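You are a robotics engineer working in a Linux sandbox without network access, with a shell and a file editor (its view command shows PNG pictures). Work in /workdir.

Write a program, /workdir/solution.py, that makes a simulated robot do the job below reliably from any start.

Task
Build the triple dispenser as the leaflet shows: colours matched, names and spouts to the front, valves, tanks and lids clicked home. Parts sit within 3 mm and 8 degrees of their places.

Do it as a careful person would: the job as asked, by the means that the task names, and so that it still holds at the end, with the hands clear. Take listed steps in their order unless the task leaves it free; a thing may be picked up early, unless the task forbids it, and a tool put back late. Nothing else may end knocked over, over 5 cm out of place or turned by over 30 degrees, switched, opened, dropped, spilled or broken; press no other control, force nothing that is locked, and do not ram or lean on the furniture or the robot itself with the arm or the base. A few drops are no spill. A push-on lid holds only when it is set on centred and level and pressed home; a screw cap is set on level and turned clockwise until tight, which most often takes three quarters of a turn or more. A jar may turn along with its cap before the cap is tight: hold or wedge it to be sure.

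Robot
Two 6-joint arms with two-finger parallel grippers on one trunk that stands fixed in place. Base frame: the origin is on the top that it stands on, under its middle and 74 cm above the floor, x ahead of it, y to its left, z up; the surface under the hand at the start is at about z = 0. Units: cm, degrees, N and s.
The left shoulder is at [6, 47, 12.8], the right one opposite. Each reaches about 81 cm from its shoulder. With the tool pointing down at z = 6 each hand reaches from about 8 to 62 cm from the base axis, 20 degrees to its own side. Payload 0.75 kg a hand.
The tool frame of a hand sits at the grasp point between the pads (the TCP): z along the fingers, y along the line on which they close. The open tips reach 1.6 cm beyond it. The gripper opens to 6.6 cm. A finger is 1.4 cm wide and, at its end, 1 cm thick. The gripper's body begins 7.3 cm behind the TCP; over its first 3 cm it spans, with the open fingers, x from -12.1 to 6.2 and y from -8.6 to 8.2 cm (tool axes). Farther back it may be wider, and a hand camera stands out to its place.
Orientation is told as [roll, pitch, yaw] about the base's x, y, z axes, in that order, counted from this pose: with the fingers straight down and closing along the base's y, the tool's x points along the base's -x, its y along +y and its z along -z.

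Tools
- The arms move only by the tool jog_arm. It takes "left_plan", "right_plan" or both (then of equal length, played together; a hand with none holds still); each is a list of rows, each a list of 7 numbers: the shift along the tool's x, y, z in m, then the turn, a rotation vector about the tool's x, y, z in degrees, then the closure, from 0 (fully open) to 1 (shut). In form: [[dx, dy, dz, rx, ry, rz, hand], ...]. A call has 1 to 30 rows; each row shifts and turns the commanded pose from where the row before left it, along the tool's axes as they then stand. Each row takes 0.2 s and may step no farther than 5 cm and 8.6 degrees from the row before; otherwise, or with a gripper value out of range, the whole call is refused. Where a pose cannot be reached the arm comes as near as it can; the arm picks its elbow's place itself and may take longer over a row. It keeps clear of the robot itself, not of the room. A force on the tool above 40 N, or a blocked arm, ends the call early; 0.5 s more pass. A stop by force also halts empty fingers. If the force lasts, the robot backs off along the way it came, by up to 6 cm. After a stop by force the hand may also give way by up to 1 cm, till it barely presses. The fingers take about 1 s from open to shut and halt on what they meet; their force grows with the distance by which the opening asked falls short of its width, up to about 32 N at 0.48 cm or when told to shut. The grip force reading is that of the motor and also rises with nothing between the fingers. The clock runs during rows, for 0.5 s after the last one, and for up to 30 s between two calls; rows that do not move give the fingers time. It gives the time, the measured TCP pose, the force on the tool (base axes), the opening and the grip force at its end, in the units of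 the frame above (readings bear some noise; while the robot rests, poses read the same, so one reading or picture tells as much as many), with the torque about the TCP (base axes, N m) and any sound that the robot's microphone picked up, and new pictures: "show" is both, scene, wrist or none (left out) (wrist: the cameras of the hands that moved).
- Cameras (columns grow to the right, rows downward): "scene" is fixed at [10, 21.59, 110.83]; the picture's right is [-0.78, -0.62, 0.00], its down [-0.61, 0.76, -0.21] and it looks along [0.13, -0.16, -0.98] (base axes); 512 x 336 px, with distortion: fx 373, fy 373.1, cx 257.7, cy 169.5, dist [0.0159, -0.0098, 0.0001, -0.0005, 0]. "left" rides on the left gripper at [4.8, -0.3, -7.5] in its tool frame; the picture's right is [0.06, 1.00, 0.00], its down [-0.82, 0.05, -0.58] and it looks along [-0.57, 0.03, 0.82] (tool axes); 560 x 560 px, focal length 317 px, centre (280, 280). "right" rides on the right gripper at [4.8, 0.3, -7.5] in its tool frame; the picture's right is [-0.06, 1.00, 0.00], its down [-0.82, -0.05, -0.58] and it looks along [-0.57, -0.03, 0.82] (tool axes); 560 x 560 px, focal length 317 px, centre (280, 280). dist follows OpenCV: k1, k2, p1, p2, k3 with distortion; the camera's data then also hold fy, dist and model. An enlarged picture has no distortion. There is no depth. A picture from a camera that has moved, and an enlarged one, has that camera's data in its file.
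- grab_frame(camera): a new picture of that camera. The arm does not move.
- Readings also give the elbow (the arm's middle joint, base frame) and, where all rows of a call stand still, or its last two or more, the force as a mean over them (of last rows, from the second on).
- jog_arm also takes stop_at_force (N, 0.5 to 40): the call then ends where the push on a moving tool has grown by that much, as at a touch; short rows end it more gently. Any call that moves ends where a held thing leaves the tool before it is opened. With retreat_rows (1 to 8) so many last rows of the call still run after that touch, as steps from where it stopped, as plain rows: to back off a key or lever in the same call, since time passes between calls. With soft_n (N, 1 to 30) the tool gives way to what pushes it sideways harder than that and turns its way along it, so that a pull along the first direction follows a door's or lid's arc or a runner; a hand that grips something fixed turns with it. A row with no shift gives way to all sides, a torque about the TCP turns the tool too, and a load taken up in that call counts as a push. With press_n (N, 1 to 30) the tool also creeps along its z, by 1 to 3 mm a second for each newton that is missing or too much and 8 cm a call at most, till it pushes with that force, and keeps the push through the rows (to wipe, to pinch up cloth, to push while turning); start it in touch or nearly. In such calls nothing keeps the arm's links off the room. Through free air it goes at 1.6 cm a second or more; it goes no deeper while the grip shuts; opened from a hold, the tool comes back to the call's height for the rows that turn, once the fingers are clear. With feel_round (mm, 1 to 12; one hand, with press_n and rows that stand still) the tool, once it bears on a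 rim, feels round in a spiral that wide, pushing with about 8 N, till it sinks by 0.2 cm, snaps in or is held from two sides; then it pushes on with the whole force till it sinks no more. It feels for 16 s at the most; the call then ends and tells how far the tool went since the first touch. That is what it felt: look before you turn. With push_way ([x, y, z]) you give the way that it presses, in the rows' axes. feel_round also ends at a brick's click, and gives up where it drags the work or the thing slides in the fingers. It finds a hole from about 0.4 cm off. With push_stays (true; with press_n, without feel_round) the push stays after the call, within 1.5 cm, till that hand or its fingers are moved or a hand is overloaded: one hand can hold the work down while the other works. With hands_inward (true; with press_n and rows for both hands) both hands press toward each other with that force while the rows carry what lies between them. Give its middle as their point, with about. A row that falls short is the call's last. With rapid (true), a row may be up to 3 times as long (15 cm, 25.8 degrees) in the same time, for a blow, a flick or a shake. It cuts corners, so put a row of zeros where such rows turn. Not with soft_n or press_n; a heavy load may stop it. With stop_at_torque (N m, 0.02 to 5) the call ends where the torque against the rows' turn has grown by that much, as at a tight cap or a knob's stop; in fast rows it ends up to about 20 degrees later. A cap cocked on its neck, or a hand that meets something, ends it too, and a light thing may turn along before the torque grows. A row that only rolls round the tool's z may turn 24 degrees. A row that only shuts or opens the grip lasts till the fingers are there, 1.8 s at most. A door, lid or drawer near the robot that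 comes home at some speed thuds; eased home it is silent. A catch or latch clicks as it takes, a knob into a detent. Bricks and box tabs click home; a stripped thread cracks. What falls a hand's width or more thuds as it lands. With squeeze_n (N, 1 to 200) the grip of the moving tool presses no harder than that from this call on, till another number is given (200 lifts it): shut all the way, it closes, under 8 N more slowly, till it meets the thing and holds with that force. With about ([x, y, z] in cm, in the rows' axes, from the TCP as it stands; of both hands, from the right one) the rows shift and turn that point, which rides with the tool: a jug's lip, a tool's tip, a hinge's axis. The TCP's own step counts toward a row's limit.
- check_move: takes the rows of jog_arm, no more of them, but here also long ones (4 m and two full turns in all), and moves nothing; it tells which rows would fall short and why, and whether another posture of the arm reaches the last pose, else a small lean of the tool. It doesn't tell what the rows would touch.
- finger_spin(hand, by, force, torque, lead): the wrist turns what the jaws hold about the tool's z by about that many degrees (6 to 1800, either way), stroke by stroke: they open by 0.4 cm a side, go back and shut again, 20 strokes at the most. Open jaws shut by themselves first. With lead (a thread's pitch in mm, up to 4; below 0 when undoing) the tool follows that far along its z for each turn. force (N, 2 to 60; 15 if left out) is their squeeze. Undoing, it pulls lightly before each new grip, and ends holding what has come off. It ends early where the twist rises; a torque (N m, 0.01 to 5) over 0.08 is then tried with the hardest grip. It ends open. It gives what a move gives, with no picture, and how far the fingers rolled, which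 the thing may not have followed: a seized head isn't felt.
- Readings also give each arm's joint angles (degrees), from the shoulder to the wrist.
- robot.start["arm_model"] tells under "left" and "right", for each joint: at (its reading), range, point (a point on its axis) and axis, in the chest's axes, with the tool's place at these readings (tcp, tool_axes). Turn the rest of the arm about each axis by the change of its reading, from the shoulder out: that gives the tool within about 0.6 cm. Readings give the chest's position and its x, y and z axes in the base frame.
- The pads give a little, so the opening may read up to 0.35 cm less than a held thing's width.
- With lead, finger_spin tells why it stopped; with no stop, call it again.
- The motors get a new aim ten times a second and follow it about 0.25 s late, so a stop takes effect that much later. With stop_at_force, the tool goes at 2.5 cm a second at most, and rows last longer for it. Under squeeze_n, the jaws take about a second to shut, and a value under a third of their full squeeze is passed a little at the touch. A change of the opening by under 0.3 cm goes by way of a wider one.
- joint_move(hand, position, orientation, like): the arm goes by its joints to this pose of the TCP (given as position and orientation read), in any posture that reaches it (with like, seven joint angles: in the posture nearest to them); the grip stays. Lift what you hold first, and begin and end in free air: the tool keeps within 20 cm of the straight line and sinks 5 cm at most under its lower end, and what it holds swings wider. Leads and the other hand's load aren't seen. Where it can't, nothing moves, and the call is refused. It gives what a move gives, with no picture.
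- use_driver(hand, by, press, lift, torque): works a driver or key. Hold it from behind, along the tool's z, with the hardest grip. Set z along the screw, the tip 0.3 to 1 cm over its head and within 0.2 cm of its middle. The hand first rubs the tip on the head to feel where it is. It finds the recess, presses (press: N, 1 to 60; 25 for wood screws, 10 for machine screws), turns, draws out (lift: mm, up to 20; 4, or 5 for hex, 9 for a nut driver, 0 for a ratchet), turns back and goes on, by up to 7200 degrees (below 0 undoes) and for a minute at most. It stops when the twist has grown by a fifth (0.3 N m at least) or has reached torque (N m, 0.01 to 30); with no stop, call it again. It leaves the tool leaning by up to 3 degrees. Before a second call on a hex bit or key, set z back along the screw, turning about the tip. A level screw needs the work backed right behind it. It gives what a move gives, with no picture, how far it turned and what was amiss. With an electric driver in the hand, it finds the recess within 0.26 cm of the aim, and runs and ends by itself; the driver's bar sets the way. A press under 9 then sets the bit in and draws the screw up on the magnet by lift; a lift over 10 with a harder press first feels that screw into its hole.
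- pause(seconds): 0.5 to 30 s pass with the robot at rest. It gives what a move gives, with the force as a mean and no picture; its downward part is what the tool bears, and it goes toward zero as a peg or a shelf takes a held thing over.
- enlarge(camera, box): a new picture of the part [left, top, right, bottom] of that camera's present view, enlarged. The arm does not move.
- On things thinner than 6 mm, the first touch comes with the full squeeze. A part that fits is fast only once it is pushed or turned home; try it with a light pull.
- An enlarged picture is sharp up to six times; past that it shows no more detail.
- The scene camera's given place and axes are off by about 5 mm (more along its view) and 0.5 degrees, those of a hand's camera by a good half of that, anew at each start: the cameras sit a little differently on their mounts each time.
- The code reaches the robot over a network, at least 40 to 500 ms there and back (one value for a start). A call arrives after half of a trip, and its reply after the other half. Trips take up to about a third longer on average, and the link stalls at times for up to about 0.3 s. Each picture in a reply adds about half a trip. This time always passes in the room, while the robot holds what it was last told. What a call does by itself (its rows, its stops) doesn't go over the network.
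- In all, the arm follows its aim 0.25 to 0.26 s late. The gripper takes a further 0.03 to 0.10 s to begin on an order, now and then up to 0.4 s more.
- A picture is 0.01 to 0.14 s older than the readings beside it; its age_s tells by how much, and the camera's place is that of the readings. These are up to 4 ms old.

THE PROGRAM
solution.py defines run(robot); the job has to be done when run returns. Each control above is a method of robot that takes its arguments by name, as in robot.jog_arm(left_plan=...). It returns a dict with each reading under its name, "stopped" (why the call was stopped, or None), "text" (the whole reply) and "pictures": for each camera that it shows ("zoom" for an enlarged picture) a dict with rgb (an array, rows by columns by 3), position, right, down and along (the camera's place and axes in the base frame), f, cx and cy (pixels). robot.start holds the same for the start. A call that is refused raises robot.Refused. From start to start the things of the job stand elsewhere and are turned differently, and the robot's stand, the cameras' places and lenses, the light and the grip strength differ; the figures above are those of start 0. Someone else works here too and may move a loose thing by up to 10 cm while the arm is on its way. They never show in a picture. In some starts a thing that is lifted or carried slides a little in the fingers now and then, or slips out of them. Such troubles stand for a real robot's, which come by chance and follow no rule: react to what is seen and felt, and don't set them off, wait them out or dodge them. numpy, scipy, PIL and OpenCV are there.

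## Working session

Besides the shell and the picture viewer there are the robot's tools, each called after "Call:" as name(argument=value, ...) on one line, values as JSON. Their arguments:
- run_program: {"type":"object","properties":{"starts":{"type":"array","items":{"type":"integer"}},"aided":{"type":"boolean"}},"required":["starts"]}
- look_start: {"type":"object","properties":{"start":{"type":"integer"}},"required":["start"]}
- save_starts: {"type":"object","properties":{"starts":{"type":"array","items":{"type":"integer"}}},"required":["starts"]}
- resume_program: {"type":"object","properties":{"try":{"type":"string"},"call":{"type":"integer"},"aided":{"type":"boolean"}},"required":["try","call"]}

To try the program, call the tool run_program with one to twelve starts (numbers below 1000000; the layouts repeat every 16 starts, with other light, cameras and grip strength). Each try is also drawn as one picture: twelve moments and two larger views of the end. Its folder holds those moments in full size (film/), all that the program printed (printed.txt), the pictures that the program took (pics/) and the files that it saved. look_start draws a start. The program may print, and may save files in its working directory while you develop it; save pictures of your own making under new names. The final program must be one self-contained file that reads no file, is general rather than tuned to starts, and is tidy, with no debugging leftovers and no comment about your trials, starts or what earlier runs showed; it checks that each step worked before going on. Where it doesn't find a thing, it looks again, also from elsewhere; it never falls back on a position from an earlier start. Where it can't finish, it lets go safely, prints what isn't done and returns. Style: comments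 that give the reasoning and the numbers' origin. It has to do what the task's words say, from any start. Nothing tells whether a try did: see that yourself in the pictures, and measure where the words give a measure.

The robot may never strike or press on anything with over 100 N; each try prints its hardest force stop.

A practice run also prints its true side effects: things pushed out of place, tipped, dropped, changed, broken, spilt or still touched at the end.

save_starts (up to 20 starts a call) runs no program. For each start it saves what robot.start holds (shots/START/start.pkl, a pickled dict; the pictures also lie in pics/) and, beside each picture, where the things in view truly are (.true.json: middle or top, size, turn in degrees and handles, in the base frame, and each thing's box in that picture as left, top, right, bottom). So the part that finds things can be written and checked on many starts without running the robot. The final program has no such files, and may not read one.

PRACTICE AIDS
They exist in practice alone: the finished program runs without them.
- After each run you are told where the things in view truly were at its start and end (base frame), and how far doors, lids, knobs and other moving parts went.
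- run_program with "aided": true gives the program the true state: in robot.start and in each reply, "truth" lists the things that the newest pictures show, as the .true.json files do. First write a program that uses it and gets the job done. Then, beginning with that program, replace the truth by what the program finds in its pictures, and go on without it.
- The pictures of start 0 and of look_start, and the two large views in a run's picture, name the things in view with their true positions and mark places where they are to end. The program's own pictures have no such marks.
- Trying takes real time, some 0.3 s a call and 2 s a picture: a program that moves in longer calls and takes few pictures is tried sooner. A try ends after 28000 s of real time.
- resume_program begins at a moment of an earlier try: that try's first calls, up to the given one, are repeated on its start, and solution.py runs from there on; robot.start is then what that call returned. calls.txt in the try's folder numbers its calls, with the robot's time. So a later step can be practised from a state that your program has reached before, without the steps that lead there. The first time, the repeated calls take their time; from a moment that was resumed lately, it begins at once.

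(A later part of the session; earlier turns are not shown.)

```bash
cd /workdir && cat src/40_arm.py
```

```text
# ---------------------------------------------------------------------------
# The arms. Joints: waist, shoulder, elbow, forearm roll, wrist pitch, tool
# roll. Link lengths and ranges are those of robot.start["arm_model"].
# ---------------------------------------------------------------------------

SHOULDERS = {"left": np.array([6.0, 47.0, 12.8]), "right": np.array([6.0, -47.0, 12.8])}
UPPER_ARM, FOREARM, HAND = np.array([6.0, 0.0, 30.0]), 30.0, 19.97
JOINT_AXES = (2, 1, 1, 2, 1, 2)
DOWN = frame(rotation=np.diag([-1.0, 1.0, -1.0]))    # the tool at roll = pitch = yaw = 0


class Trouble(Exception):
    """A step did not go as meant, and may be tried again."""


def links(q, side):
    """The frame of each joint after it has turned, and last the tool's."""
    pose, frames = frame(SHOULDERS[side]), []
    offsets = (0, 0, 0), (0, 0, 0), UPPER_ARM, (0, 0, FOREARM), (0, 0, 0), (0, 0, 0)
    for angle, axis, offset in zip(q, JOINT_AXES, offsets):
        pose = pose @ frame(offset, rot(np.eye(3)[axis] * angle))
        frames.append(pose)
    return frames + [pose @ shift(z=HAND)]


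def forward(q, side):
    return links(q, side)[-1]


def jacobian(q, side):
    """The tool's twist, in its own axes, for a degree of each joint."""
    *joints, tool = links(q, side)
    return np.array([adjoint(inv(tool) @ joint)[:, 3 + axis] for joint, axis in zip(joints, JOINT_AXES)]).T


def inverse(pose, side):
    """The joint angles for a tool pose, elbow up, or None beyond the reach."""
    x, y, z = pose[:3, 3] - HAND * pose[:3, 2] - SHOULDERS[side]
    upper, span = norm(UPPER_ARM), norm((x, y, z))
    bend = (span ** 2 - upper ** 2 - FOREARM ** 2) / (2 * upper * FOREARM)
    if abs(bend) >= 1:
        return None
    bend, crook = np.arccos(bend), np.arctan2(UPPER_ARM[0], UPPER_ARM[2])
    lean = np.arctan2(np.hypot(x, y), z) - np.arctan2(FOREARM * np.sin(bend), upper + FOREARM * np.cos(bend))
    arm = np.degrees([np.arctan2(y, x), lean - crook, bend + crook])
    rest = (rot((0, 0, arm[0])) @ rot((0, arm[1] + arm[2], 0))).T @ pose[:3, :3]
    return np.r_[arm, np.degrees([np.arctan2(rest[1, 2], rest[0, 2]), np.arccos(np.clip(rest[2, 2], -1, 1)),
                                  np.arctan2(rest[2, 1], -rest[2, 0])])]


def lifted(pose, height, side):
    """The joints that hold the tool this much higher. Where that is out of
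    reach, the hand leans back towards its shoulder just as far as needed."""
    outward = (pose[:3, 3] - SHOULDERS[side]) * (1, 1, 0)
    axis = np.cross(outward, (0, 0, 1)) / norm(outward)
    for lean in range(0, 64, 4):
        q = inverse(frame(pose[:3, 3] + (0, 0, height), rot(axis * lean) @ pose[:3, :3]), side)
        if q is not None and q[2] > 24 and q[4] < 123 and abs(q[5]) < 171:
            return q
    return None


def picture_pose(picture):
    axes = np.c_[picture["right"], picture["down"], picture["along"]]
    return frame(picture["position"], Rotation.from_matrix(axes).as_matrix())


def read_pose(reading, side):
    turned = Rotation.from_euler("xyz", reading[side + "_orientation"], degrees=True)
    return frame(reading[side + "_position"], turned.as_matrix()) @ DOWN


class Calibration:
    """A Kalman filter for what the readings do not tell: the dispenser's place
    (x, y, z, heading) and, for each arm, the offsets of its joints, their
    momentary play and how its camera sits on the hand."""

    BASE = slice(0, 4)
    OFFSETS = {"left": slice(4, 10), "right": slice(22, 28)}
    PLAY = {"left": slice(10, 16), "right": slice(28, 34)}
    MOUNT = {"left": slice(16, 22), "right": slice(34, 40)}
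    PLAY_SIGMA = np.array([0.1, 0.12, 0.12, 0.2, 0.2, 0.2])

    def __init__(self):
        # Most of the 2 to 6 degrees that a hand is off come from its wrist.
        arm = [1.0, 1.0, 1.0, 2.8, 2.0, 2.5, *self.PLAY_SIGMA, 0.25, 0.25, 0.35, 0.3, 0.3, 0.3]
        self.state, self.cov = np.zeros(40), spread(3, 3, 0.2, 3, *arm, *arm)

    def base(self):
        return shift(*self.state[:3]) @ turn(z=self.state[3])

    def offsets(self, side):
        return self.state[self.OFFSETS[side]] + self.state[self.PLAY[side]]

    def moved(self, side, travel):
        """The play of a joint is partly forgotten as the arm moves."""
        keep = np.ones(40)
        keep[self.PLAY[side]] = np.exp(-(np.abs(travel) + 0.3 * np.abs(travel).max()) / 25 - 0.01)
        self.state *= keep
        self.cov *= np.outer(keep, keep)
        self.cov[self.PLAY[side], self.PLAY[side]] += np.diag((1 - keep[self.PLAY[side]] ** 2) * self.PLAY_SIGMA ** 2)

    def update(self, expect, fit, own):
        """Takes in a fit. `expect()` gives the pose that the state predicts for
        it and how that changes with the state; `own` is the covariance of what
        the state does not cover."""
        weight = fit.information @ np.linalg.inv(np.eye(6) + own @ fit.information)
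        before = self.state.copy()
        for _ in range(3):
            pose, slopes = expect()
            gain = self.cov @ slopes.T @ np.linalg.solve(np.eye(6) + weight @ slopes @ self.cov @ slopes.T, weight)
            self.state = before + gain @ (untwist(inv(pose) @ fit.pose) + slopes @ (self.state - before))
        self.cov -= gain @ slopes @ self.cov
        self.cov = (self.cov + self.cov.T) / 2


class Arm:
    """One arm. Poses are true ones, as far as the calibration knows them; `q`
    are the joint angles as read and `command` those that the motors aim at."""

    # Weight keeps each joint this far from its aim, before it is measured.
    SAG = np.array([0.0, -0.45, -0.1, 0.0, 0.0, 0.0])
    # Torque for a degree between aim and joint, in N cm.
    STIFFNESS = np.array([300.0, 560.0, 470.0, 150.0, 130.0, 40.0])
    # In a steady descent the force reading wavers by about 1 N; a rise of this much is a touch.
    TOUCH = 2.5

    def __init__(self, robot, side, calibration, sounds):
        self.robot, self.side, self.calibration, self.sounds = robot, side, calibration, sounds
        self.q, self.closure = inverse(read_pose(robot.start, side), side), 0.0
        self.take(robot.start)
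        self.sag, self.way = self.SAG.copy(), np.zeros(6)
        self.drag = self.force      # what friction alone shows as an upward force on the way down
        self.command = self.q + self.sag
        self.nominal_mount = inv(read_pose(robot.start, side)) @ picture_pose(robot.start["pictures"][side])

    def take(self, reply):
        self.opening = reply[self.side + "_grip_width"]
        self.force = (reply.get(self.side + "_mean force") or reply[self.side + "_contact_force"])[2]
        self.hear(reply)
        self.is_read_at(read_pose(reply, self.side))

    def hear(self, reply):
        self.sounds += re.findall("snap|pop", reply.get("heard") or "")

    def is_read_at(self, pose):
        q = inverse(pose, self.side)
        self.calibration.moved(self.side, q - self.q)
        self.q = q

    def true_joints(self):
        return self.q + self.calibration.offsets(self.side)

    def pose(self):
        return forward(self.true_joints(), self.side)

    def mount(self):
        return self.nominal_mount @ twist(self.calibration.state[Calibration.MOUNT[self.side]])

    def camera(self):
        return self.pose() @ self.mount()

    def joints_for(self, pose):
        q = inverse(pose, self.side)
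        if q is None:
            raise Trouble(f"the {self.side} hand does not reach that far")
        return q - self.calibration.offsets(self.side)

    def levers(self, point):
        """How a degree of each joint shifts this point of the tool and turns the tool, in the robot's axes."""
        axes = self.pose()[:3, :3]
        return adjoint(frame(-axes @ point, axes)) @ jacobian(self.true_joints(), self.side)

    def band(self, q):
        """How far friction keeps each joint behind its aim; the shoulder's grows with its load."""
        reach = norm((forward(q, self.side)[:3, 3] - SHOULDERS[self.side])[:2])
        return np.array([0.06, 0.35 + 0.0165 * reach, 0.48, 0.14, 0.26, 0.17])

    def steps(self, postures):
        """The rows from each of these postures to the next."""
        poses = [forward(q, self.side) for q in postures]
        changes = [untwist(inv(a) @ b) for a, b in zip(poses, poses[1:])]
        return [[*(change[:3] / 100).tolist(), *change[3:].tolist(), self.closure] for change in changes]

    def rows(self, commands):
        """Rows that lead the aim through these joint angles, evenly in each
        joint, and at most nine tenths of the longest allowed."""
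        rows = []
        for command in commands:
            count = int(np.abs(command - self.command).max() / 10) + 1
            while True:
                more = self.steps(np.linspace(self.command, command, count + 1))
                size = max(max(norm(row[:3]) / 0.045, norm(row[3:6]) / 7.7) for row in more)
                if size <= 1:
                    break
                count = max(count + 1, int(count * size))
            rows, self.command = rows + more, command
        return rows

    def still(self, count):
        return [[0, 0, 0, 0, 0, 0, self.closure]] * count

    def send(self, rows):
        """Plays rows. If they are cut short, the robot aims at where it stands."""
        for first in range(0, len(rows), 30):
            reply = self.robot.jog_arm(**{self.side + "_plan": rows[first:first + 30]})
            self.take(reply)
            short = re.search("out of reach.*", reply["text"])
            if reply["stopped"] or short:
                self.command, self.sag, self.way = self.q.copy(), self.SAG.copy(), np.zeros(6)
                raise Trouble(f"the {self.side} arm ended early: {reply['stopped'] or short.group()}")

    def may_go(self, pose):
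        """Whether the robot's guard against meeting itself lets the hand come down to a pose."""
        postures = np.linspace(self.command, self.joints_for(shift(z=4) @ pose), 5)
        rows = self.steps([*postures, self.joints_for(pose)])
        return "robot's body" not in self.robot.check_move(**{self.side + "_plan": rows})["text"]

    def follow(self, waypoints):
        """Moves through joint waypoints, leading each joint by its friction."""
        commands, last, start = [], self.q, self.q
        for q in waypoints:
            self.way = np.where(np.abs(q - last) > 0.03, np.sign(q - last), self.way)
            commands.append(q + self.sag + self.way * self.band(q))
            last = q
        self.send(self.rows(commands) + self.still(2))
        if np.abs(last - self.q).max() > 3:
            # That is more than friction or weight can do: the aim is not where it was thought to be.
            self.command = self.command + self.q - last
        else:
            # A joint that has moved lies at the edge of its band, which shows its sag.
            # The waist bears no weight, so what it is off by is mostly chance.
            self.sag += (np.abs(self.q - start) > 0.12) * (last - self.q) * (0.3, 0.8, 0.8, 0.6, 0.6, 0.6)

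    def line(self, goal):
        """Moves the tool straight to a pose, at about 12 cm a second."""
        start = self.pose()
        change = untwist(inv(start) @ goal)
        count = int(max(norm(change[:3]) / 2.5, norm(change[3:]) / 4)) + 1
        self.follow([self.joints_for(start @ twist(change * k / count)) for k in range(1, count + 1)])

    def rise(self, height):
        q = lifted(self.pose(), height, self.side)
        if q is None:
            raise Trouble(f"the {self.side} hand cannot go up")
        self.line(forward(q, self.side))

    def nudge(self, step):
        """Adds a little to the aim. Joints that go on the way they went keep
        their friction, so this is far more exact than a fresh aim would be."""
        self.way = np.where(np.abs(step) > 0.03, np.sign(step), self.way)
        self.send(self.rows([self.command + step]) + self.still(2))

    def error(self, goal, point):
        """The shift of a point of the tool, and the turn, that are missing to a pose."""
        pose = self.pose()
        return np.r_[apply(goal, point) - apply(pose, point), rotvec(goal @ inv(pose))]

    def height(self, goal, point):
        return -self.error(goal, point)[2]

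    def sinking(self, point):
        """The joint steps for a centimetre straight down."""
        return np.linalg.lstsq(self.levers(point), (0, 0, -1, 0, 0, 0), rcond=None)[0]

    def steering(self, goal, point, down, gain):
        """The joint steps that lower a point of the tool and make up `gain` of
        what else it is off. Shoulder and elbow stick for long once they turn
        back, so they are only hurried or held back, and the wrist does the rest."""
        plain, weights = down * self.sinking(point), 1 / np.array([0.02, 0.02, 0.2, 0.4, 0.4, 0.3])
        wish = gain * self.error(goal, point) * (1, 1, 0, 0.7, 0.7, 0.7)
        most = np.r_[0.6 * np.abs(plain[1:3]) + 1e-3, np.full(3, np.inf)]
        return plain + np.r_[0, lsq_linear(self.levers(point)[:, 1:] * weights[:, None], wish * weights, (-most, most)).x]

    def approach(self, goal, point, height):
        """Homes in on a goal while coming down through free air to this height
        over it. Strides of about 0.8 cm are long enough to break every joint loose."""
        for count in range(10):
            above = self.height(goal, point) - height
            if above < 0.2:
                return
            step = self.steering(goal, point, above / np.ceil(above / 0.95), 0.75)
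            # The waist sticks and then jumps, so it is only told where it belongs.
            step[0] = self.joints_for(goal)[0] + self.sag[0] - self.command[0]
            self.nudge(step)
            if count and self.force > self.drag + 3 * self.TOUCH:
                break
            self.drag = max(self.drag, self.force) if count else self.force
        raise Trouble(f"the {self.side} hand met something on its way down")

    def lower(self, goal, point, height, stride, gain=0.0):
        """Goes on down after an approach. Gives False if the tool comes to bear
        on something, or a catch takes, before it is at this height."""
        snaps = self.sounds.count("snap")
        for _ in range(20):
            before = self.height(goal, point)
            if before < height + 0.08:
                return True
            down = min(stride, before - height)
            self.nudge(self.steering(goal, point, down, gain))
            missed = down - before + self.height(goal, point)
            if self.sounds.count("snap") > snaps:
                break
            if self.force - self.drag > self.TOUCH * (1 if missed > 0.4 * down else 3):
                # While the arm is held up, the soft wrist goes on and pushes sideways; that is taken back.
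                self.nudge(-max(missed, 0) * self.sinking(point))
                break
        return False

    def press(self, point, done, most):
        """Pushes straight down at a point of the tool until done(), with up to
        `most` newtons. An aim deep in the work would wind up the wrist and lever
        the column over, so a step is mostly the joints' torques for 1.8 N, and
        only for the rest the little way that a catch gives."""
        step = 0.05 * self.sinking(point) - 1.8 * np.degrees(self.levers(point)[2]) / self.STIFFNESS
        for _ in range(most):
            if done() or self.force > self.drag + most:
                break
            self.nudge(step)
        return done()

    def tap(self, goal, point, done, depths):
        """Pushes on something about as high as the shoulder until done(), aiming each time one of
        these depths below the goal. There the shoulder alone moves the tool straight down and up,
        so no other joint drags it sideways. Each push is one call, as the aim drifts between calls."""
        shoulder = np.eye(6)[1]
        down = shoulder / -self.levers(point)[2, 1]
        # With its aim in the middle of its friction, the wrist yields to either side at under 2 N.
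        relax = -self.way * self.band(self.q) * (0, 0, 0, 1, 1, 1)
        for count in range(10):
            above = self.height(goal, point) - 0.45
            if above < 0.1 or done() or self.force > self.drag + 3 * self.TOUCH:
                break
            self.nudge(down * min(above, 0.45) + (0 if count else relax))
        level = self.command + down * min(self.height(goal, point), 0.55)
        clear = level - 1.5 * down - 2 * self.band(self.q) * shoulder
        for depth in depths:
            push = [] if done() else [level + down * (depth - short) for short in (0.8, 0.6, 0.4, 0.2, 0)]
            self.send(self.rows(push) + self.still(1) + self.rows([clear]) + self.still(2))
            if done():
                break
        self.way = -shoulder

    def grip(self, opening):
        self.closure = float(np.clip(1 - opening / 6.6, 0, 1))
        self.send(self.still(3))
```

```bash
cd /workdir && cat src/10_geom.py src/20_models.py
```

```text
import collections
import functools
import itertools
import re

import cv2
import numpy as np
from scipy.optimize import lsq_linear
from scipy.spatial import ConvexHull
from scipy.spatial.transform import Rotation

# ---------------------------------------------------------------------------
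# Geometry. Lengths are in cm, angles in degrees, poses are 4 x 4 matrices.
# A twist is a small change of pose: three shifts and a rotation vector.
# ---------------------------------------------------------------------------

norm = np.linalg.norm


def rot(vector):
    return cv2.Rodrigues(np.radians(np.asarray(vector, float)))[0]


def rotvec(pose):
    return Rotation.from_matrix(pose[:3, :3]).as_rotvec(degrees=True)


def frame(position=(0, 0, 0), rotation=np.eye(3)):
    pose = np.eye(4)
    pose[:3, :3], pose[:3, 3] = rotation, position
    return pose


def shift(x=0.0, y=0.0, z=0.0):
    return frame((x, y, z))


def turn(x=0.0, y=0.0, z=0.0):
    return frame(rotation=rot((x, y, z)))


def inv(pose):
    return frame(-pose[:3, :3].T @ pose[:3, 3], pose[:3, :3].T)


def apply(pose, points):
    return np.asarray(points, float) @ pose[:3, :3].T + pose[:3, 3]


def twist(x):
    return frame(x[:3], rot(x[3:]))


def untwist(pose):
    return np.r_[pose[:3, 3], rotvec(pose)]


def adjoint(pose):
    """Carries a twist given in the axes of `pose` into the axes of its parent."""
    R, p = pose[:3, :3], pose[:3, 3]
    return np.block([[R, np.radians(np.cross(p, R.T).T)], [np.zeros((3, 3)), R]])


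def spread(*sigmas):
    return np.diag(np.square(sigmas, dtype=float))


def heading(pose):
    return np.degrees(np.arctan2(pose[1, 0], pose[0, 0]))


def angle_between(a, b):
    return np.degrees(np.arctan2(norm(np.cross(a, b)), np.dot(a, b)))


def swing(a, b):
    """The smallest rotation that takes the direction a to the direction b."""
    axis = np.cross(a, b)
    return rot(axis / (norm(axis) + 1e-12) * angle_between(a, b))


# ---------------------------------------------------------------------------
# Shapes. Every thing is a list of convex solids, so that its outline in a
# picture is the hull of the projected corners.
# ---------------------------------------------------------------------------

class Solid:
    """A convex solid. `colour` names what sets its outline off from the
    background (None: it only hides other things). A `hole` is an opening in a
    face of that colour."""

    def __init__(self, corners, colour=None, hole=False):
        self.corners, self.colour, self.hole = np.asarray(corners, float), colour, hole
        self.planes = np.unique(np.round(ConvexHull(self.corners).equations, 5), axis=0)


def box(xs, ys, zs, radius=0.0):
    """The corners of a box between these bounds, its edges rounded by `radius`."""
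    bounds = np.array([xs, ys, zs], float)
    middle, half = bounds.mean(1), np.ptp(bounds, axis=1) / 2
    signs = np.array(list(itertools.product((-1, 1), repeat=3)))
    ways = np.r_[np.eye(3), (1 - np.eye(3)) / 2 ** 0.5] if radius else np.zeros((1, 3))
    return np.concatenate([middle + signs * (half - radius + radius * way) for way in ways])


def lathe(*rings, n=40):
    """The corners of a round body with these (radius, height) rings."""
    a = np.arange(n) * 2 * np.pi / n
    return np.concatenate([np.c_[r * np.cos(a), r * np.sin(a), np.full(n, z)] for r, z in rings])


def both(half):
    return -half, half


# The dispenser's own axes start on the table under the middle valve socket,
# with x to its back and y to its left. Its sizes come from close pictures.
COLOURS = ("blue", "green", "orange")
PITCH = 8.5        # from column to column
FLOOR = 0.6        # height of the floor of a name plate's slot
DECK = 2.8         # height of the floor of a valve's socket
SLOT_X = -9.2      # the row of slots lies this far before the sockets
SLOT_RIM, SOCKET_RIM = 0.8, 0.6      # the rims' heights


def socket(x, y, z, inner, height, colour):
    """A rim round an opening of these half sizes: 0.3 thick, with a chamfer of 0.12 inside."""
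    a, b = inner
    section = (0, 0), (0, height - 0.12), (0.12, height), (0.3, height), (0.3, 0)
    bars = [[(s * (a + out), end, up) for out, up in section for end in both(b + 0.3)] for s in (-1, 1)]
    bars += [[(end, s * (b + out), up) for out, up in section for end in both(a + 0.3)] for s in (-1, 1)]
    return [Solid(np.add(bar, (x, y, z)), colour) for bar in bars]


def base_solids(columns):
    solids = [Solid(box(both(2.9), both(12.5), (0, DECK - 0.02))), Solid(box((-10.8, 2.9), both(12.5), (0, FLOOR - 0.02)))]
    for colour, y in columns.items():
        solids += socket(0, y, DECK, (2.35, 2.35), SOCKET_RIM, colour)
        solids += socket(SLOT_X, y, FLOOR, (0.75, 2.75), SLOT_RIM, colour)
    return solids


# A part's axes start in the middle of its underside, its front towards -x.
@functools.cache
def part_solids(kind, colour):
    if kind == "plate":
        return [Solid(box(both(0.7), both(2.7), (0, 2.4), 0.15), colour)]
    if kind == "valve":
        return [Solid(box(both(2.3), both(2.3), (0, 3.6), 0.2), colour),
                Solid(lathe((0.7, 3.6), (0.7, 5.08), (0.58, 5.2), n=20), "white"),
                Solid(box((-2.9, -2.3), both(1.5), (2.0, 3.3))),
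                Solid(box((-4.9, -2.3), both(0.35), (0.5, 1.9)))]
    if kind == "seal":
        return [Solid(lathe((1.3, 0), (1.3, 0.9)), "black")]
    if kind == "tank":
        return [Solid(lathe((2.4, 0), (2.4, 8.0)), colour)]
    if kind == "strainer":
        return [Solid(lathe((2.35, 2.89), (2.24, 3.0)), "white"),
                Solid(lathe((1.89, 3.0), (1.89, 3.01)), "white", hole=True),
                Solid(lathe((2.34, 1.8), (2.34, 2.87))),
                Solid(lathe((1.85, 0), (2.1, 0.8), (2.1, 1.8)))]
    return [Solid(lathe((2.7, 0), (2.7, 2.25), (2.55, 2.4)), colour)]


def finger_solids(opening, margin=0.0):
    """Both fingers in the tool's axes, each a wedge with a bulge at its root.
    A section is (half width, inner face, outer face, z); the wedge's last
    3 cm are exact enough to tell where a hand camera sits."""
    wedge = [(0.515, 0.12, 0.315, 2.06), (1.34, 0.25, 1.5, -1.5)]
    shank = [(1.34, 0.25, 1.5, -1.5), (2.2, 0.35, 2.5, -4.3), (2.1, 0.6, 2.9, -7.0)]
    bulge = [(2.1, 0.3, 2.1, -3.0), (3.0, 0.4, 2.7, -3.9), (3.1, 0.4, 3.0, -4.7), (2.6, 0.5, 3.0, -5.6)]
    solids = []
    for sections, colour in ((wedge, "black"), (shank, None), (bulge, None)):
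        corners = np.array([(s * (x + margin), opening / 2 + y, z + margin)
                            for x, inner, outer, z in sections
                            for y in (inner - margin, outer + margin) for s in (-1, 1)])
        solids += [Solid(corners * (1, side, 1), colour) for side in (-1, 1)]
    return solids


def leaflet_solids():
    """An A3 sheet folded like a tent, with its axes in the middle of its lower edge."""
    return [Solid([(x, y, z) for x, z in ((0, 0), (15.2, 26.3), (16, 0)) for y in both(21)])]


def robot_solids():
    """The camera pole and the arms' feet."""
    solids = [Solid(lathe((6, 0), (6, 4), (3.5, 8), (3.5, 50), n=12))]
    for y in both(47):
        solids += [Solid(lathe(*rings, n=12) + (6, y, 0)) for rings in (((11.5, 0), (11.5, 1.5)), ((8, 0), (7, 18)))]
    return solids


class Thing:
    """A part or a piece of the surroundings, and where it is."""

    def __init__(self, kind, colour, pose, solids=None):
        self.kind, self.colour, self.pose = kind, colour, pose
        self.solids = solids or part_solids(kind, colour)
        self.corners = np.concatenate([solid.corners for solid in self.solids])
        self.front_known = kind not in ("plate", "valve")
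        self.evidence = 0.0                       # how surely it was seen
        self.failures = collections.Counter()     # of each (hand, tilt) that it was taken with
        self.relays = 0
        self.column, self.clicked = None, False   # where it is fitted, and whether it was heard to click

    def __str__(self):
        return f"{self.colour} {self.kind}" if self.colour in COLOURS else self.kind

    def middle(self):
        corners = self.solids[0].corners
        return apply(self.pose, (corners.min(0) + corners.max(0)) / 2)

    def shift_to(self, pose):
        """Takes on a better pose, upright and with its front the way that it was known."""
        step = {"plate": 180, "valve": 90}.get(self.kind)
        change = (heading(pose) - heading(self.pose) + step / 2) % step - step / 2 if step else 0
        self.pose = shift(*pose[:3, 3]) @ turn(z=heading(self.pose) + change)
```

```bash
cd /workdir && cat src/60_plan.py src/70_scene.py
```

```text
# ---------------------------------------------------------------------------
# Planning: where a hand fits, how it takes a part, and the way there.
# ---------------------------------------------------------------------------

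TIP = 1.6          # the finger tips reach this far beyond the TCP


@functools.cache
def hand_points(opening):
    """Points all over the hand, in the tool's axes; the sizes come from the
    task's description and from pictures of the other hand."""
    def skin(xs, ys, zs, spacing):
        grid = np.stack(np.meshgrid(*[np.linspace(a, b, int(abs(b - a) / spacing) + 2) for a, b in (xs, ys, zs)]), -1)
        keep = np.ones(grid.shape[:3], bool)
        keep[1:-1, 1:-1, 1:-1] = False
        return grid[keep]

    points = [skin(both(2.5), both(8.5), (-10.4, -7.4), 2.2),          # finger rail
              skin((4, 6.3), both(1.2), (-9.7, -7.4), 2),              # camera
              skin((-12.5, -6.5), both(2.7), (-14.5, -9.6), 2.5),      # block opposite the camera
              skin((-4.3, 3.5), both(3.5), (-23, -10.4), 3)]           # wrist
    for z in np.r_[np.arange(TIP, -2, -0.6), -3, -3.9, -4.7, -5.6, -6.5]:
        half, outer = (np.interp(-z, (-TIP, 1.5, 3, 3.9, 4.7, 7), sizes)
                       for sizes in ((0.7, 1.35, 2.1, 3, 3.1, 2.1), (1, 1.5, 2.1, 2.7, 3, 3)))
        points.append([(x, side * (opening / 2 + y), z) for x in (-half, 0, half) for y in (0.1, outer) for side in (-1, 1)])
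    return np.concatenate(points)


class Room:
    """The things that an arm has to keep clear of. `guard` gives the added cost
    of a hand's pose for coming close to the robot itself."""

    FAR = 4.0

    def __init__(self, things, guard):
        self.solids, self.guard = [], guard
        for thing in things:
            for solid in thing.solids:
                corners, normals = apply(thing.pose, solid.corners), solid.planes[:, :3] @ thing.pose[:3, :3].T
                self.solids.append((corners.min(0), corners.max(0), normals, solid.planes[:, 3] - normals @ thing.pose[:3, 3]))
        self.low, self.high = (np.array([solid[k] for solid in self.solids]) for k in (0, 1))

    def distance(self, points, radius=0.0):
        """How near balls round these points come to any thing, up to FAR."""
        least, margin = self.FAR, self.FAR + radius
        for k in np.flatnonzero(((points.max(0) > self.low - margin) & (points.min(0) < self.high + margin)).all(1)):
            low, high, normals, offsets = self.solids[k]
            near = points[((points > low - margin) & (points < high + margin)).all(1)]
            if len(near):
                least = min(least, (near @ normals.T + offsets).max(1).min() - radius)
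        return least

    def clearance(self, q, side, points):
        """The least distance of the arm, with these points on its tool, from
        any thing, and the height of the lowest of the points."""
        _, shoulder, elbow, wrist, _, _, tool = links(q, side)
        points = apply(tool, points)
        limbs = np.r_[np.linspace(shoulder[:3, 3], elbow[:3, 3], 7)[4:], np.linspace(elbow[:3, 3], wrist[:3, 3], 8)]
        return np.array([min(self.distance(points), self.distance(limbs, 3.5)), points[:, 2].min()])


def posture_cost(q):
    """How awkward a posture is, or infinity outside the range that is used:
    the joints' limits less a margin, with elbow and wrist kept well bent."""
    if q is None or (q < (-120, -90, 27, -110, 20, -169)).any() or (q > (120, 66, 165, 110, 120, 169)).any():
        return np.inf
    return max(0, 48 - q[2]) / 12 + max(0, 40 - q[4]) / 15 + max(0, abs(q[5]) - 150) / 15


# Carried things pass over the tallest loose part (8 cm), wherever it may have been moved.
CRUISE = 9.5


def ladder(room, side, pose, points):
    """The postures that lift the tool from a pose in steps of 1.5 cm, as far as there is room, each
    with the height of the tool's lowest point. Where it gets tight, the tool edges sideways."""
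    rungs, needed = [], -np.inf
    for height in np.arange(0, 32, 1.5):
        best = -np.inf, None, None, None
        for step in ((0, 0), (0.6, 0), (-0.6, 0), (0, 0.6), (0, -0.6))[:5 if rungs else 1]:
            q = lifted(shift(*step) @ pose, height, side) if best[0] < 0.8 else None
            if q is not None and not (rungs and np.abs(q - rungs[-1][0]).max() > 40):
                gap, lowest = room.clearance(q, side, points)
                if gap > max(needed, best[0] + 0.1):
                    best = gap, q, lowest, shift(*step) @ pose
        gap, q, lowest, pose = best
        if q is None:
            break
        needed = needed if rungs else min(gap - 0.25, 0.45)
        rungs.append((q, lowest))
    return rungs


def passable(room, side, postures, points, strict):
    """Whether the way through these postures keeps 1.8 cm from everything. Unless
    `strict`, it may begin and end with less, if that grows quickly from there."""
    way = np.concatenate([np.linspace(a, b, int(np.abs(b - a) @ (0.5, 0.5, 0.4, 0.2, 0.2, 0.1)) + 2)
                          for a, b in zip(postures, postures[1:])])
    needed = np.tile((1.8, CRUISE - 1), (len(way), 1))
    for k in () if strict else (0, len(way) - 1):
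        growth = np.outer(np.abs(np.arange(len(way)) - k) - 2, (0.12, 0.3))
        needed = np.minimum(needed, room.clearance(way[k], side, points) + growth)
    return all((room.clearance(q, side, points) > least).all() for q, least in zip(way, needed))


# Shoulder, elbow, forearm roll and wrist of two high postures, 28 and 16 cm out.
DRAWN_IN = (-14, 88, 0, 105), (-36, 104, 0, 110)


def find_path(room, side, start, goal, points):
    """Joint waypoints from one pose to another: straight up, across, straight down. The crossing
    is at the lowest height that leaves room all round; failing that, the arm draws in to turn."""
    ladders = [ladder(room, side, pose, points) for pose in (start, goal)]
    if not all(ladders):
        return None
    for drawn, strict, level in itertools.product((None, *DRAWN_IN), (True, False), np.arange(CRUISE, 34, 2.0)):
        tops = [next((k for k, (_, lowest) in enumerate(rungs) if lowest >= level), len(rungs) - 1) for rungs in ladders]
        up, down = ([q for q, _ in rungs[:top + 1]] for rungs, top in zip(ladders, tops))
        between = [np.r_[q[0], drawn, q[5]] for q in (up[-1], down[-1])] if drawn else []
        if passable(room, side, [up[-1], *between, down[-1]], points, strict):
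            return up[:0:-2][::-1] + between + down[:0:-2] + down[:1]
    return None


# How each kind of part is taken: how far behind the tips it is pinched and how
# high the tips are on it. They stay above the rim or the tank that it goes into.
Hold = collections.namedtuple("Hold", "depth height")
HOLDS = {"plate": Hold(0.65, 1.1), "valve": Hold(1.0, 1.2), "seal": Hold(0.35, 0.22),
         "tank": Hold(1.2, 5.3), "strainer": Hold(0.45, 2.08), "lid": Hold(0.8, 0.55)}
# The hand's turns on a part that is not round, and their costs. A valve is taken by its sides,
# clear of its push bar; a plate by its faces, or by its ends where the hand has to lean that way.
GRASP_YAWS = {"plate": {90: 0.0, 270: 0.0, 0: 2.0, 180: 2.0}, "valve": {0: 0.0, 180: 0.0}}
TILTS = (0, -8, 8, -16, 16, -24, 24, -32, 32, -40, 40)
HOVER = 4.0        # a hand waits this far above a place to look at it

Move = collections.namedtuple("Move", "cost side tilt grasp goal")
NO_MOVE = Move(np.inf, None, None, None, None)


def grasp(kind, yaw, tilt):
    """The tool's pose in the part's axes; the hand tilts about the closing line."""
    hold = HOLDS[kind]
    height = hold.height + hold.depth * np.cos(np.radians(tilt)) + 0.7 * abs(np.sin(np.radians(tilt)))
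    return shift(z=height) @ turn(z=yaw) @ turn(y=tilt) @ DOWN @ shift(z=hold.depth - TIP)


def width(part, tool):
    """The part's width between the fingers of a tool posed in its axes."""
    return np.ptp(part.solids[0].corners @ tool[:3, 1])


def gape(part, tool):
    """How wide the fingers are before they take the part and after they let it go."""
    return round(min(width(part, tool) + 2.4, 6.6), 1)


def station_cost(room, side, pose, opening, limit=np.inf):
    """The cost of bringing the hand straight down to a pose, or infinity from
    `limit` on. At the very end the tips are meant to come close to things."""
    points, cost, gap = hand_points(opening), 0.0, Room.FAR
    for height in (0, 1.1, HOVER):
        q = inverse(shift(z=height) @ pose, side)
        cost = max(cost, posture_cost(q))
        if cost + 2.5 * max(0, 1.3 - gap) >= limit:
            return np.inf
        distance, lowest = room.clearance(q, side, points)
        gap = min(gap, distance if height else apply(pose, points[points[:, 2] < -2.5])[:, 2].min() - 0.6)
        if min(gap, distance) < 0.15 or lowest < -0.1:
            return np.inf
    return cost + 2.5 * max(0, 1.3 - gap)


def best_move(room, part, pose, goal, sides=tuple(SHOULDERS)):
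    """The best way for one hand to take a part from a pose to a goal. A round
    part may be taken, and set down, with the hand turned any way."""
    turns, best = GRASP_YAWS.get(part.kind, {None: 0.0}), NO_MOVE
    for tilt, side, turned in itertools.product(TILTS, sides, turns):
        cost = abs(tilt) / 12 + turns[turned] + 1.5 * part.failures[side, tilt]
        if cost < best.cost:
            options = [grasp(part.kind, yaw, tilt) for yaw in (range(0, 360, 20) if turned is None else [turned])]
            opening = gape(part, options[0])
            setting, set_down = best_station(room, side, goal, options, opening, best.cost - cost)
            taking, taken = best_station(room, side, pose, options, opening, best.cost - cost - setting)
            if cost + setting + taking < best.cost:
                best = Move(cost + setting + taking, side, tilt, taken, goal @ set_down @ inv(taken))
    return best


def best_station(room, side, pose, grasps, opening, limit):
    """The least cost under `limit` of holding a part at a pose, and which of these grasps has it."""
    best = np.inf, None
    for option in sorted(grasps, key=lambda option: turn_cost(pose @ option, side)):
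        cost = turn_cost(pose @ option, side)
        if cost < min(limit, best[0]):
            cost += station_cost(room, side, pose @ option, opening, min(limit, best[0]) - cost)
        if cost < min(limit, best[0]):
            cost += room.guard(side, pose @ option)
        if cost < min(limit, best[0]):
            best = cost, option
    return best


def turn_cost(tool, side):
    """Other things being equal, the camera faces the shoulder, so the wrist turns least."""
    outward = (tool[:3, 3] - SHOULDERS[side])[:2]
    return 0.15 * (1 + tool[:2, 0] @ outward / norm(outward))


# Setting a part down on the way, and taking it anew, is worth this much awkwardness.
RELAY = 4.0


def best_relay(room, later, part, goal):
    """The move to a free place on the table from which a part best goes on to its
    goal, with the cost of both moves. `later` is the room as it will be by then."""
    first, second = best_move(room, part, part.pose, part.pose).side, best_move(later, part, goal, goal).side
    if not (first and second):
        return NO_MOVE

    def bother(place):
        """A rough guess: arms work best 28 to 50 cm from their shoulders, and with room round the part."""
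        reaches = [norm(place - SHOULDERS[side][:2]) for side in (first, second)]
        gap = later.distance(np.array([[*place, 0.5], [*place, 5]]), 4.0)
        return sum(max(0, reach - 50, 56 - 2 * reach) / 4 for reach in reaches) + 0.6 * (Room.FAR - gap) + 99 * (gap < 0.8)

    places, best = [], NO_MOVE
    for place in sorted(map(np.array, itertools.product(np.arange(13, 49, 1.5), np.arange(-27, 45, 1.5))), key=bother):
        if len(places) >= (5 if best.side else 15) or bother(place) > 50:
            break
        if all(norm(place - other) > 3.5 for other in places):
            places.append(place)
            x, y = place - SHOULDERS[second][:2]
            for yaw in range(0, 360, 90 if part.kind in GRASP_YAWS else 360):
                pose = shift(*place) @ turn(z=np.degrees(np.arctan2(y, x)) + yaw)
                onward = best_move(later, part, pose, goal, [second]).cost + RELAY
                move = best_move(room, part, part.pose, pose, [first]) if onward < best.cost else NO_MOVE
                if move.cost + onward < best.cost:
                    best = move._replace(cost=move.cost + onward)
    return best


# ---------------------------------------------------------------------------
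# The workbench: what is where, and moving and looking among it.
# ---------------------------------------------------------------------------

STEPS = ("plate", "valve", "seal", "tank", "strainer", "lid")    # the leaflet's steps 2 to 7
PLAIN = {"seal": "black", "strainer": "white"}                   # these fit any column
MIRROR = {"left": 1, "right": -1}


def tool_at(x, y, z, yaw=0.0, tilt=0.0):
    return shift(x, y, z) @ turn(z=yaw) @ turn(y=tilt) @ DOWN


class Bench:
    def __init__(self, robot):
        self.calibration = Calibration()
        self.sounds = []        # each "snap" of a catch that takes and "pop" of one that lets go
        self.arms = {side: Arm(robot, side, self.calibration, self.sounds) for side in SHOULDERS}
        self.eyes = {side: Eye(arm) for side, arm in self.arms.items()}
        self.surroundings = [Thing("robot", None, np.eye(4), robot_solids())]
        self.columns = {}       # colour -> y in the dispenser's axes
        self.fitted = []        # parts on the dispenser, in its axes
        self.sightings = []     # all that ever looked like a part on the table
        self.loose = []         # those of them that are believed, the surest first
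        self.held = None        # the part in a hand, in the tool's axes
        self.parked = set()
        self.guarded = {}

    def dispenser(self, parts, base=True):
        """The base with these fitted parts, as a list of one thing or none."""
        solids = base_solids(self.columns) if base and self.columns else []
        solids += [Solid(apply(part.pose, s.corners), s.colour, s.hole) for part in parts for s in part.solids]
        return [Thing("dispenser", None, self.calibration.base(), solids)] if solids else []

    def fixed(self):
        return self.surroundings + self.dispenser(self.fitted)

    def things(self, but=None):
        return self.fixed() + [part for part in self.loose if part is not but]

    def room(self, but=None, more=()):
        return Room(self.things(but) + list(more), self.guard)

    def guard(self, side, pose):
        """Close to an arm's foot the robot is asked whether the hand may go there,
        and best with 0.7 cm to spare, since the aim runs ahead of the hand."""
        towards = (SHOULDERS[side] - pose[:3, 3]) * (1, 1, 0)
        points = apply(pose, hand_points(6.6))
        if norm(points[points[:, 2] < 12, :2] - SHOULDERS[side][:2], axis=1).min(initial=np.inf) > 14:
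            return 0.0
        key = side, np.round(pose, 1).tobytes()
        if key not in self.guarded:
            self.guarded[key] = next((cost for spare, cost in ((0.7, 0.0), (0, 3.0))
                                      if self.arms[side].may_go(shift(*spare * towards / norm(towards)) @ pose)), np.inf)
        return self.guarded[key]

    def travel(self, side, goal):
        """Brings a hand to a pose by a clear way, with the other hand out of it."""
        for other in set(SHOULDERS) - {side} - self.parked:
            self.park(other)
        self.parked.discard(side)
        self.cross(side, goal)

    def park(self, side):
        self.cross(side, tool_at(27, 47 * MIRROR[side], 23))
        self.parked.add(side)

    def cross(self, side, goal):
        arm = self.arms[side]
        points = hand_points(round(arm.opening, 1))
        if self.held:
            points = np.r_[points, apply(self.held.pose, self.held.corners[::3])]
        path = find_path(self.room(), side, arm.pose(), goal, points)
        if path is None:
            raise Trouble("there is no clear way")
        arm.follow([q - self.calibration.offsets(side) for q in path])

    def look_at(self, point, distance, sides, yaws=range(0, 360, 30), tilts=(0, -15, -30), dislike=lambda camera: 0.0):
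        """Takes a picture with a point in the part of it that the fingers leave
        free, from the nearest vantage that suits. Gives the eye, or None."""
        room, best = self.room(), (np.inf, None, None)
        for side, yaw, tilt in itertools.product(sides, yaws, tilts):
            arm = self.arms[side]
            ray = self.eyes[side].view.rays(np.array([280.0, 115.0]))
            pose = tool_at(0, 0, 0, yaw, tilt)
            pose[:3, 3] = point - apply(pose @ arm.mount(), ray / norm(ray) * distance)
            q = inverse(pose, side)
            cost = posture_cost(q) + dislike(pose @ arm.mount())
            if cost < best[0]:
                cost += np.abs(q - arm.q).max() / 150 + (side in self.parked)
                gap, lowest = room.clearance(q, side, hand_points(6.6))
                if cost < best[0] and gap > 2 and lowest > 4:
                    best = cost, side, pose
        _, side, pose = best
        if side:
            self.travel(side, pose)
            self.eyes[side].look()
        return self.eyes.get(side)

    def calibrate(self, eye, least=80, view=None):
        """Fits the dispenser in the eye's picture, and so learns where the hand
        truly is. Parts that have play in their places only hide other things."""
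        fast = [part for part in self.fitted if SEATS[part.kind].clicks]
        slack = self.dispenser([part for part in self.fitted if part not in fast], base=False)
        others = eye.scene(self.loose + slack) + eye.fingers() + eye.carried(self.held)
        expect = eye.expectation(np.eye(4), True)
        fit = eye.fit(self.dispenser(fast)[0].solids, expect, MODEL_ERROR, others, view)
        good = fit.support > 0.55 and fit.hits >= least
        if good:
            self.calibration.update(expect, fit, MODEL_ERROR)
        return good

    def find_dispenser(self):
        for side, x, y in (("left", 26, 11), ("left", 32, 2), ("left", 32, 24), ("right", 28, -12), ("left", 20, 18)):
            self.travel(side, tool_at(x, y, 26))
            eye = self.eyes[side]
            eye.look()
            score, pose, order = eye.find_dispenser()
            if score > 1.7:
                self.calibration.state[Calibration.BASE] = *pose[:3, 3], heading(pose)
                self.columns = dict(zip(order, (PITCH, 0.0, -PITCH)))
                if self.calibrate(eye, 200):
                    return eye
                self.columns = {}
        raise Trouble("the dispenser's base is not to be seen")

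    def find_leaflet(self, eye):
        """It stands behind the dispenser and is about as tall as the hands are high."""
        poses = self.calibration.base() @ np.array([
            shift(x, y) @ turn(z=yaw) for yaw in range(-12, 13, 2) for x in np.arange(8, 32, 0.5) for y in range(-16, 17)])
        scores = eye.leaflet_scores(poses)
        middle = apply(self.calibration.base(), (20, 0, 0))
        for distance in (40, 46):
            eye = self.look_at(middle, distance, [eye.arm.side], yaws=(-30, 0, 30), tilts=(-30, -40),
                               dislike=lambda camera: abs(camera[1, 3] - middle[1]) / 5) or eye
            scores += eye.leaflet_scores(poses)
            if scores.max() > 12:
                self.surroundings.append(Thing("leaflet", None, poses[scores.argmax()], leaflet_solids()))
                return

    def calibrate_arm(self, side):
        """Three views with the wrist turned differently tell the joints' offsets apart."""
        middle, good = apply(self.calibration.base(), (-4, 0, 2)), 0
        for yaw, distance in ((20, 28), (80, 24), (-40, 23), (50, 30), (-10, 26), (110, 28)):
            yaws = [-MIRROR[side] * (yaw + change) for change in (0, 15, 30)]
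            eye = good < 3 and self.look_at(middle, distance, [side], yaws)
            good += bool(eye and self.calibrate(eye))
        if not good:
            raise Trouble(f"the {side} camera does not make out the base")

    def survey(self, side):
        """Looks over one side of the table in overlapping strips."""
        eye, middle = self.eyes[side], self.calibration.state[1] + 11 * MIRROR[side]
        outer = 40 * MIRROR[side]
        for x, y, z, tilt in ((18, middle, 28, 0), (29, middle, 28, 0), (36, middle, 25, -16),
                              (42, outer, 27, -12), (32, outer, 30, 0), (20, outer * 0.85, 30, 0)):
            options = (tool_at(x, y + MIRROR[side] * more, z, 0, tilt) for more in range(0, 30, 3))
            pose = next((pose for pose in options if posture_cost(inverse(pose, side)) < 1.6), None)
            if pose is not None:
                self.travel(side, pose)
                eye.look()
                self.notice(eye)

    def notice(self, eye):
        """Adds the parts in the eye's picture to the sightings."""
        for seen in eye.spot(self.fixed()):
            part = next((part for part in self.sightings
                         if str(part) == str(seen) and norm(part.middle() - seen.middle()) < 2), None)
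            if part is None:
                self.sightings.append(seen)
                part = seen
            else:
                if seen.evidence > min(part.evidence, 25):
                    part.shift_to(seen.pose)
                part.evidence = max(part.evidence, seen.evidence + 0.3 * min(part.evidence, seen.evidence))
            if not part.front_known and seen.evidence > 15:
                eye.read_front(part, self.things(but=part))
        self.believe()

    def believe(self):
        """Keeps the surest sighting in each place. Stray patches of colour reach an
        evidence of about 14, so faint ones count only for parts that are still missing."""
        self.loose = []
        for part in sorted(self.sightings, key=lambda part: -part.evidence):
            wanted = (3 if part.kind in PLAIN else 1) - sum(str(other) == str(part) for other in self.fitted)
            missing = wanted > sum(str(other) == str(part) for other in self.loose)
            apart = all(norm((part.middle() - other.middle())[:2]) > 2.5 for other in self.loose)
            if apart and (missing or (wanted and part.evidence > 20)):
                self.loose.append(part)

    def forget(self, part):
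        """Drops a part from the table, with all else that was seen in its place."""
        self.sightings = [other for other in self.sightings
                          if other is not part and (other in self.loose or norm((other.middle() - part.middle())[:2]) > 2.5)]
        self.believe()
```

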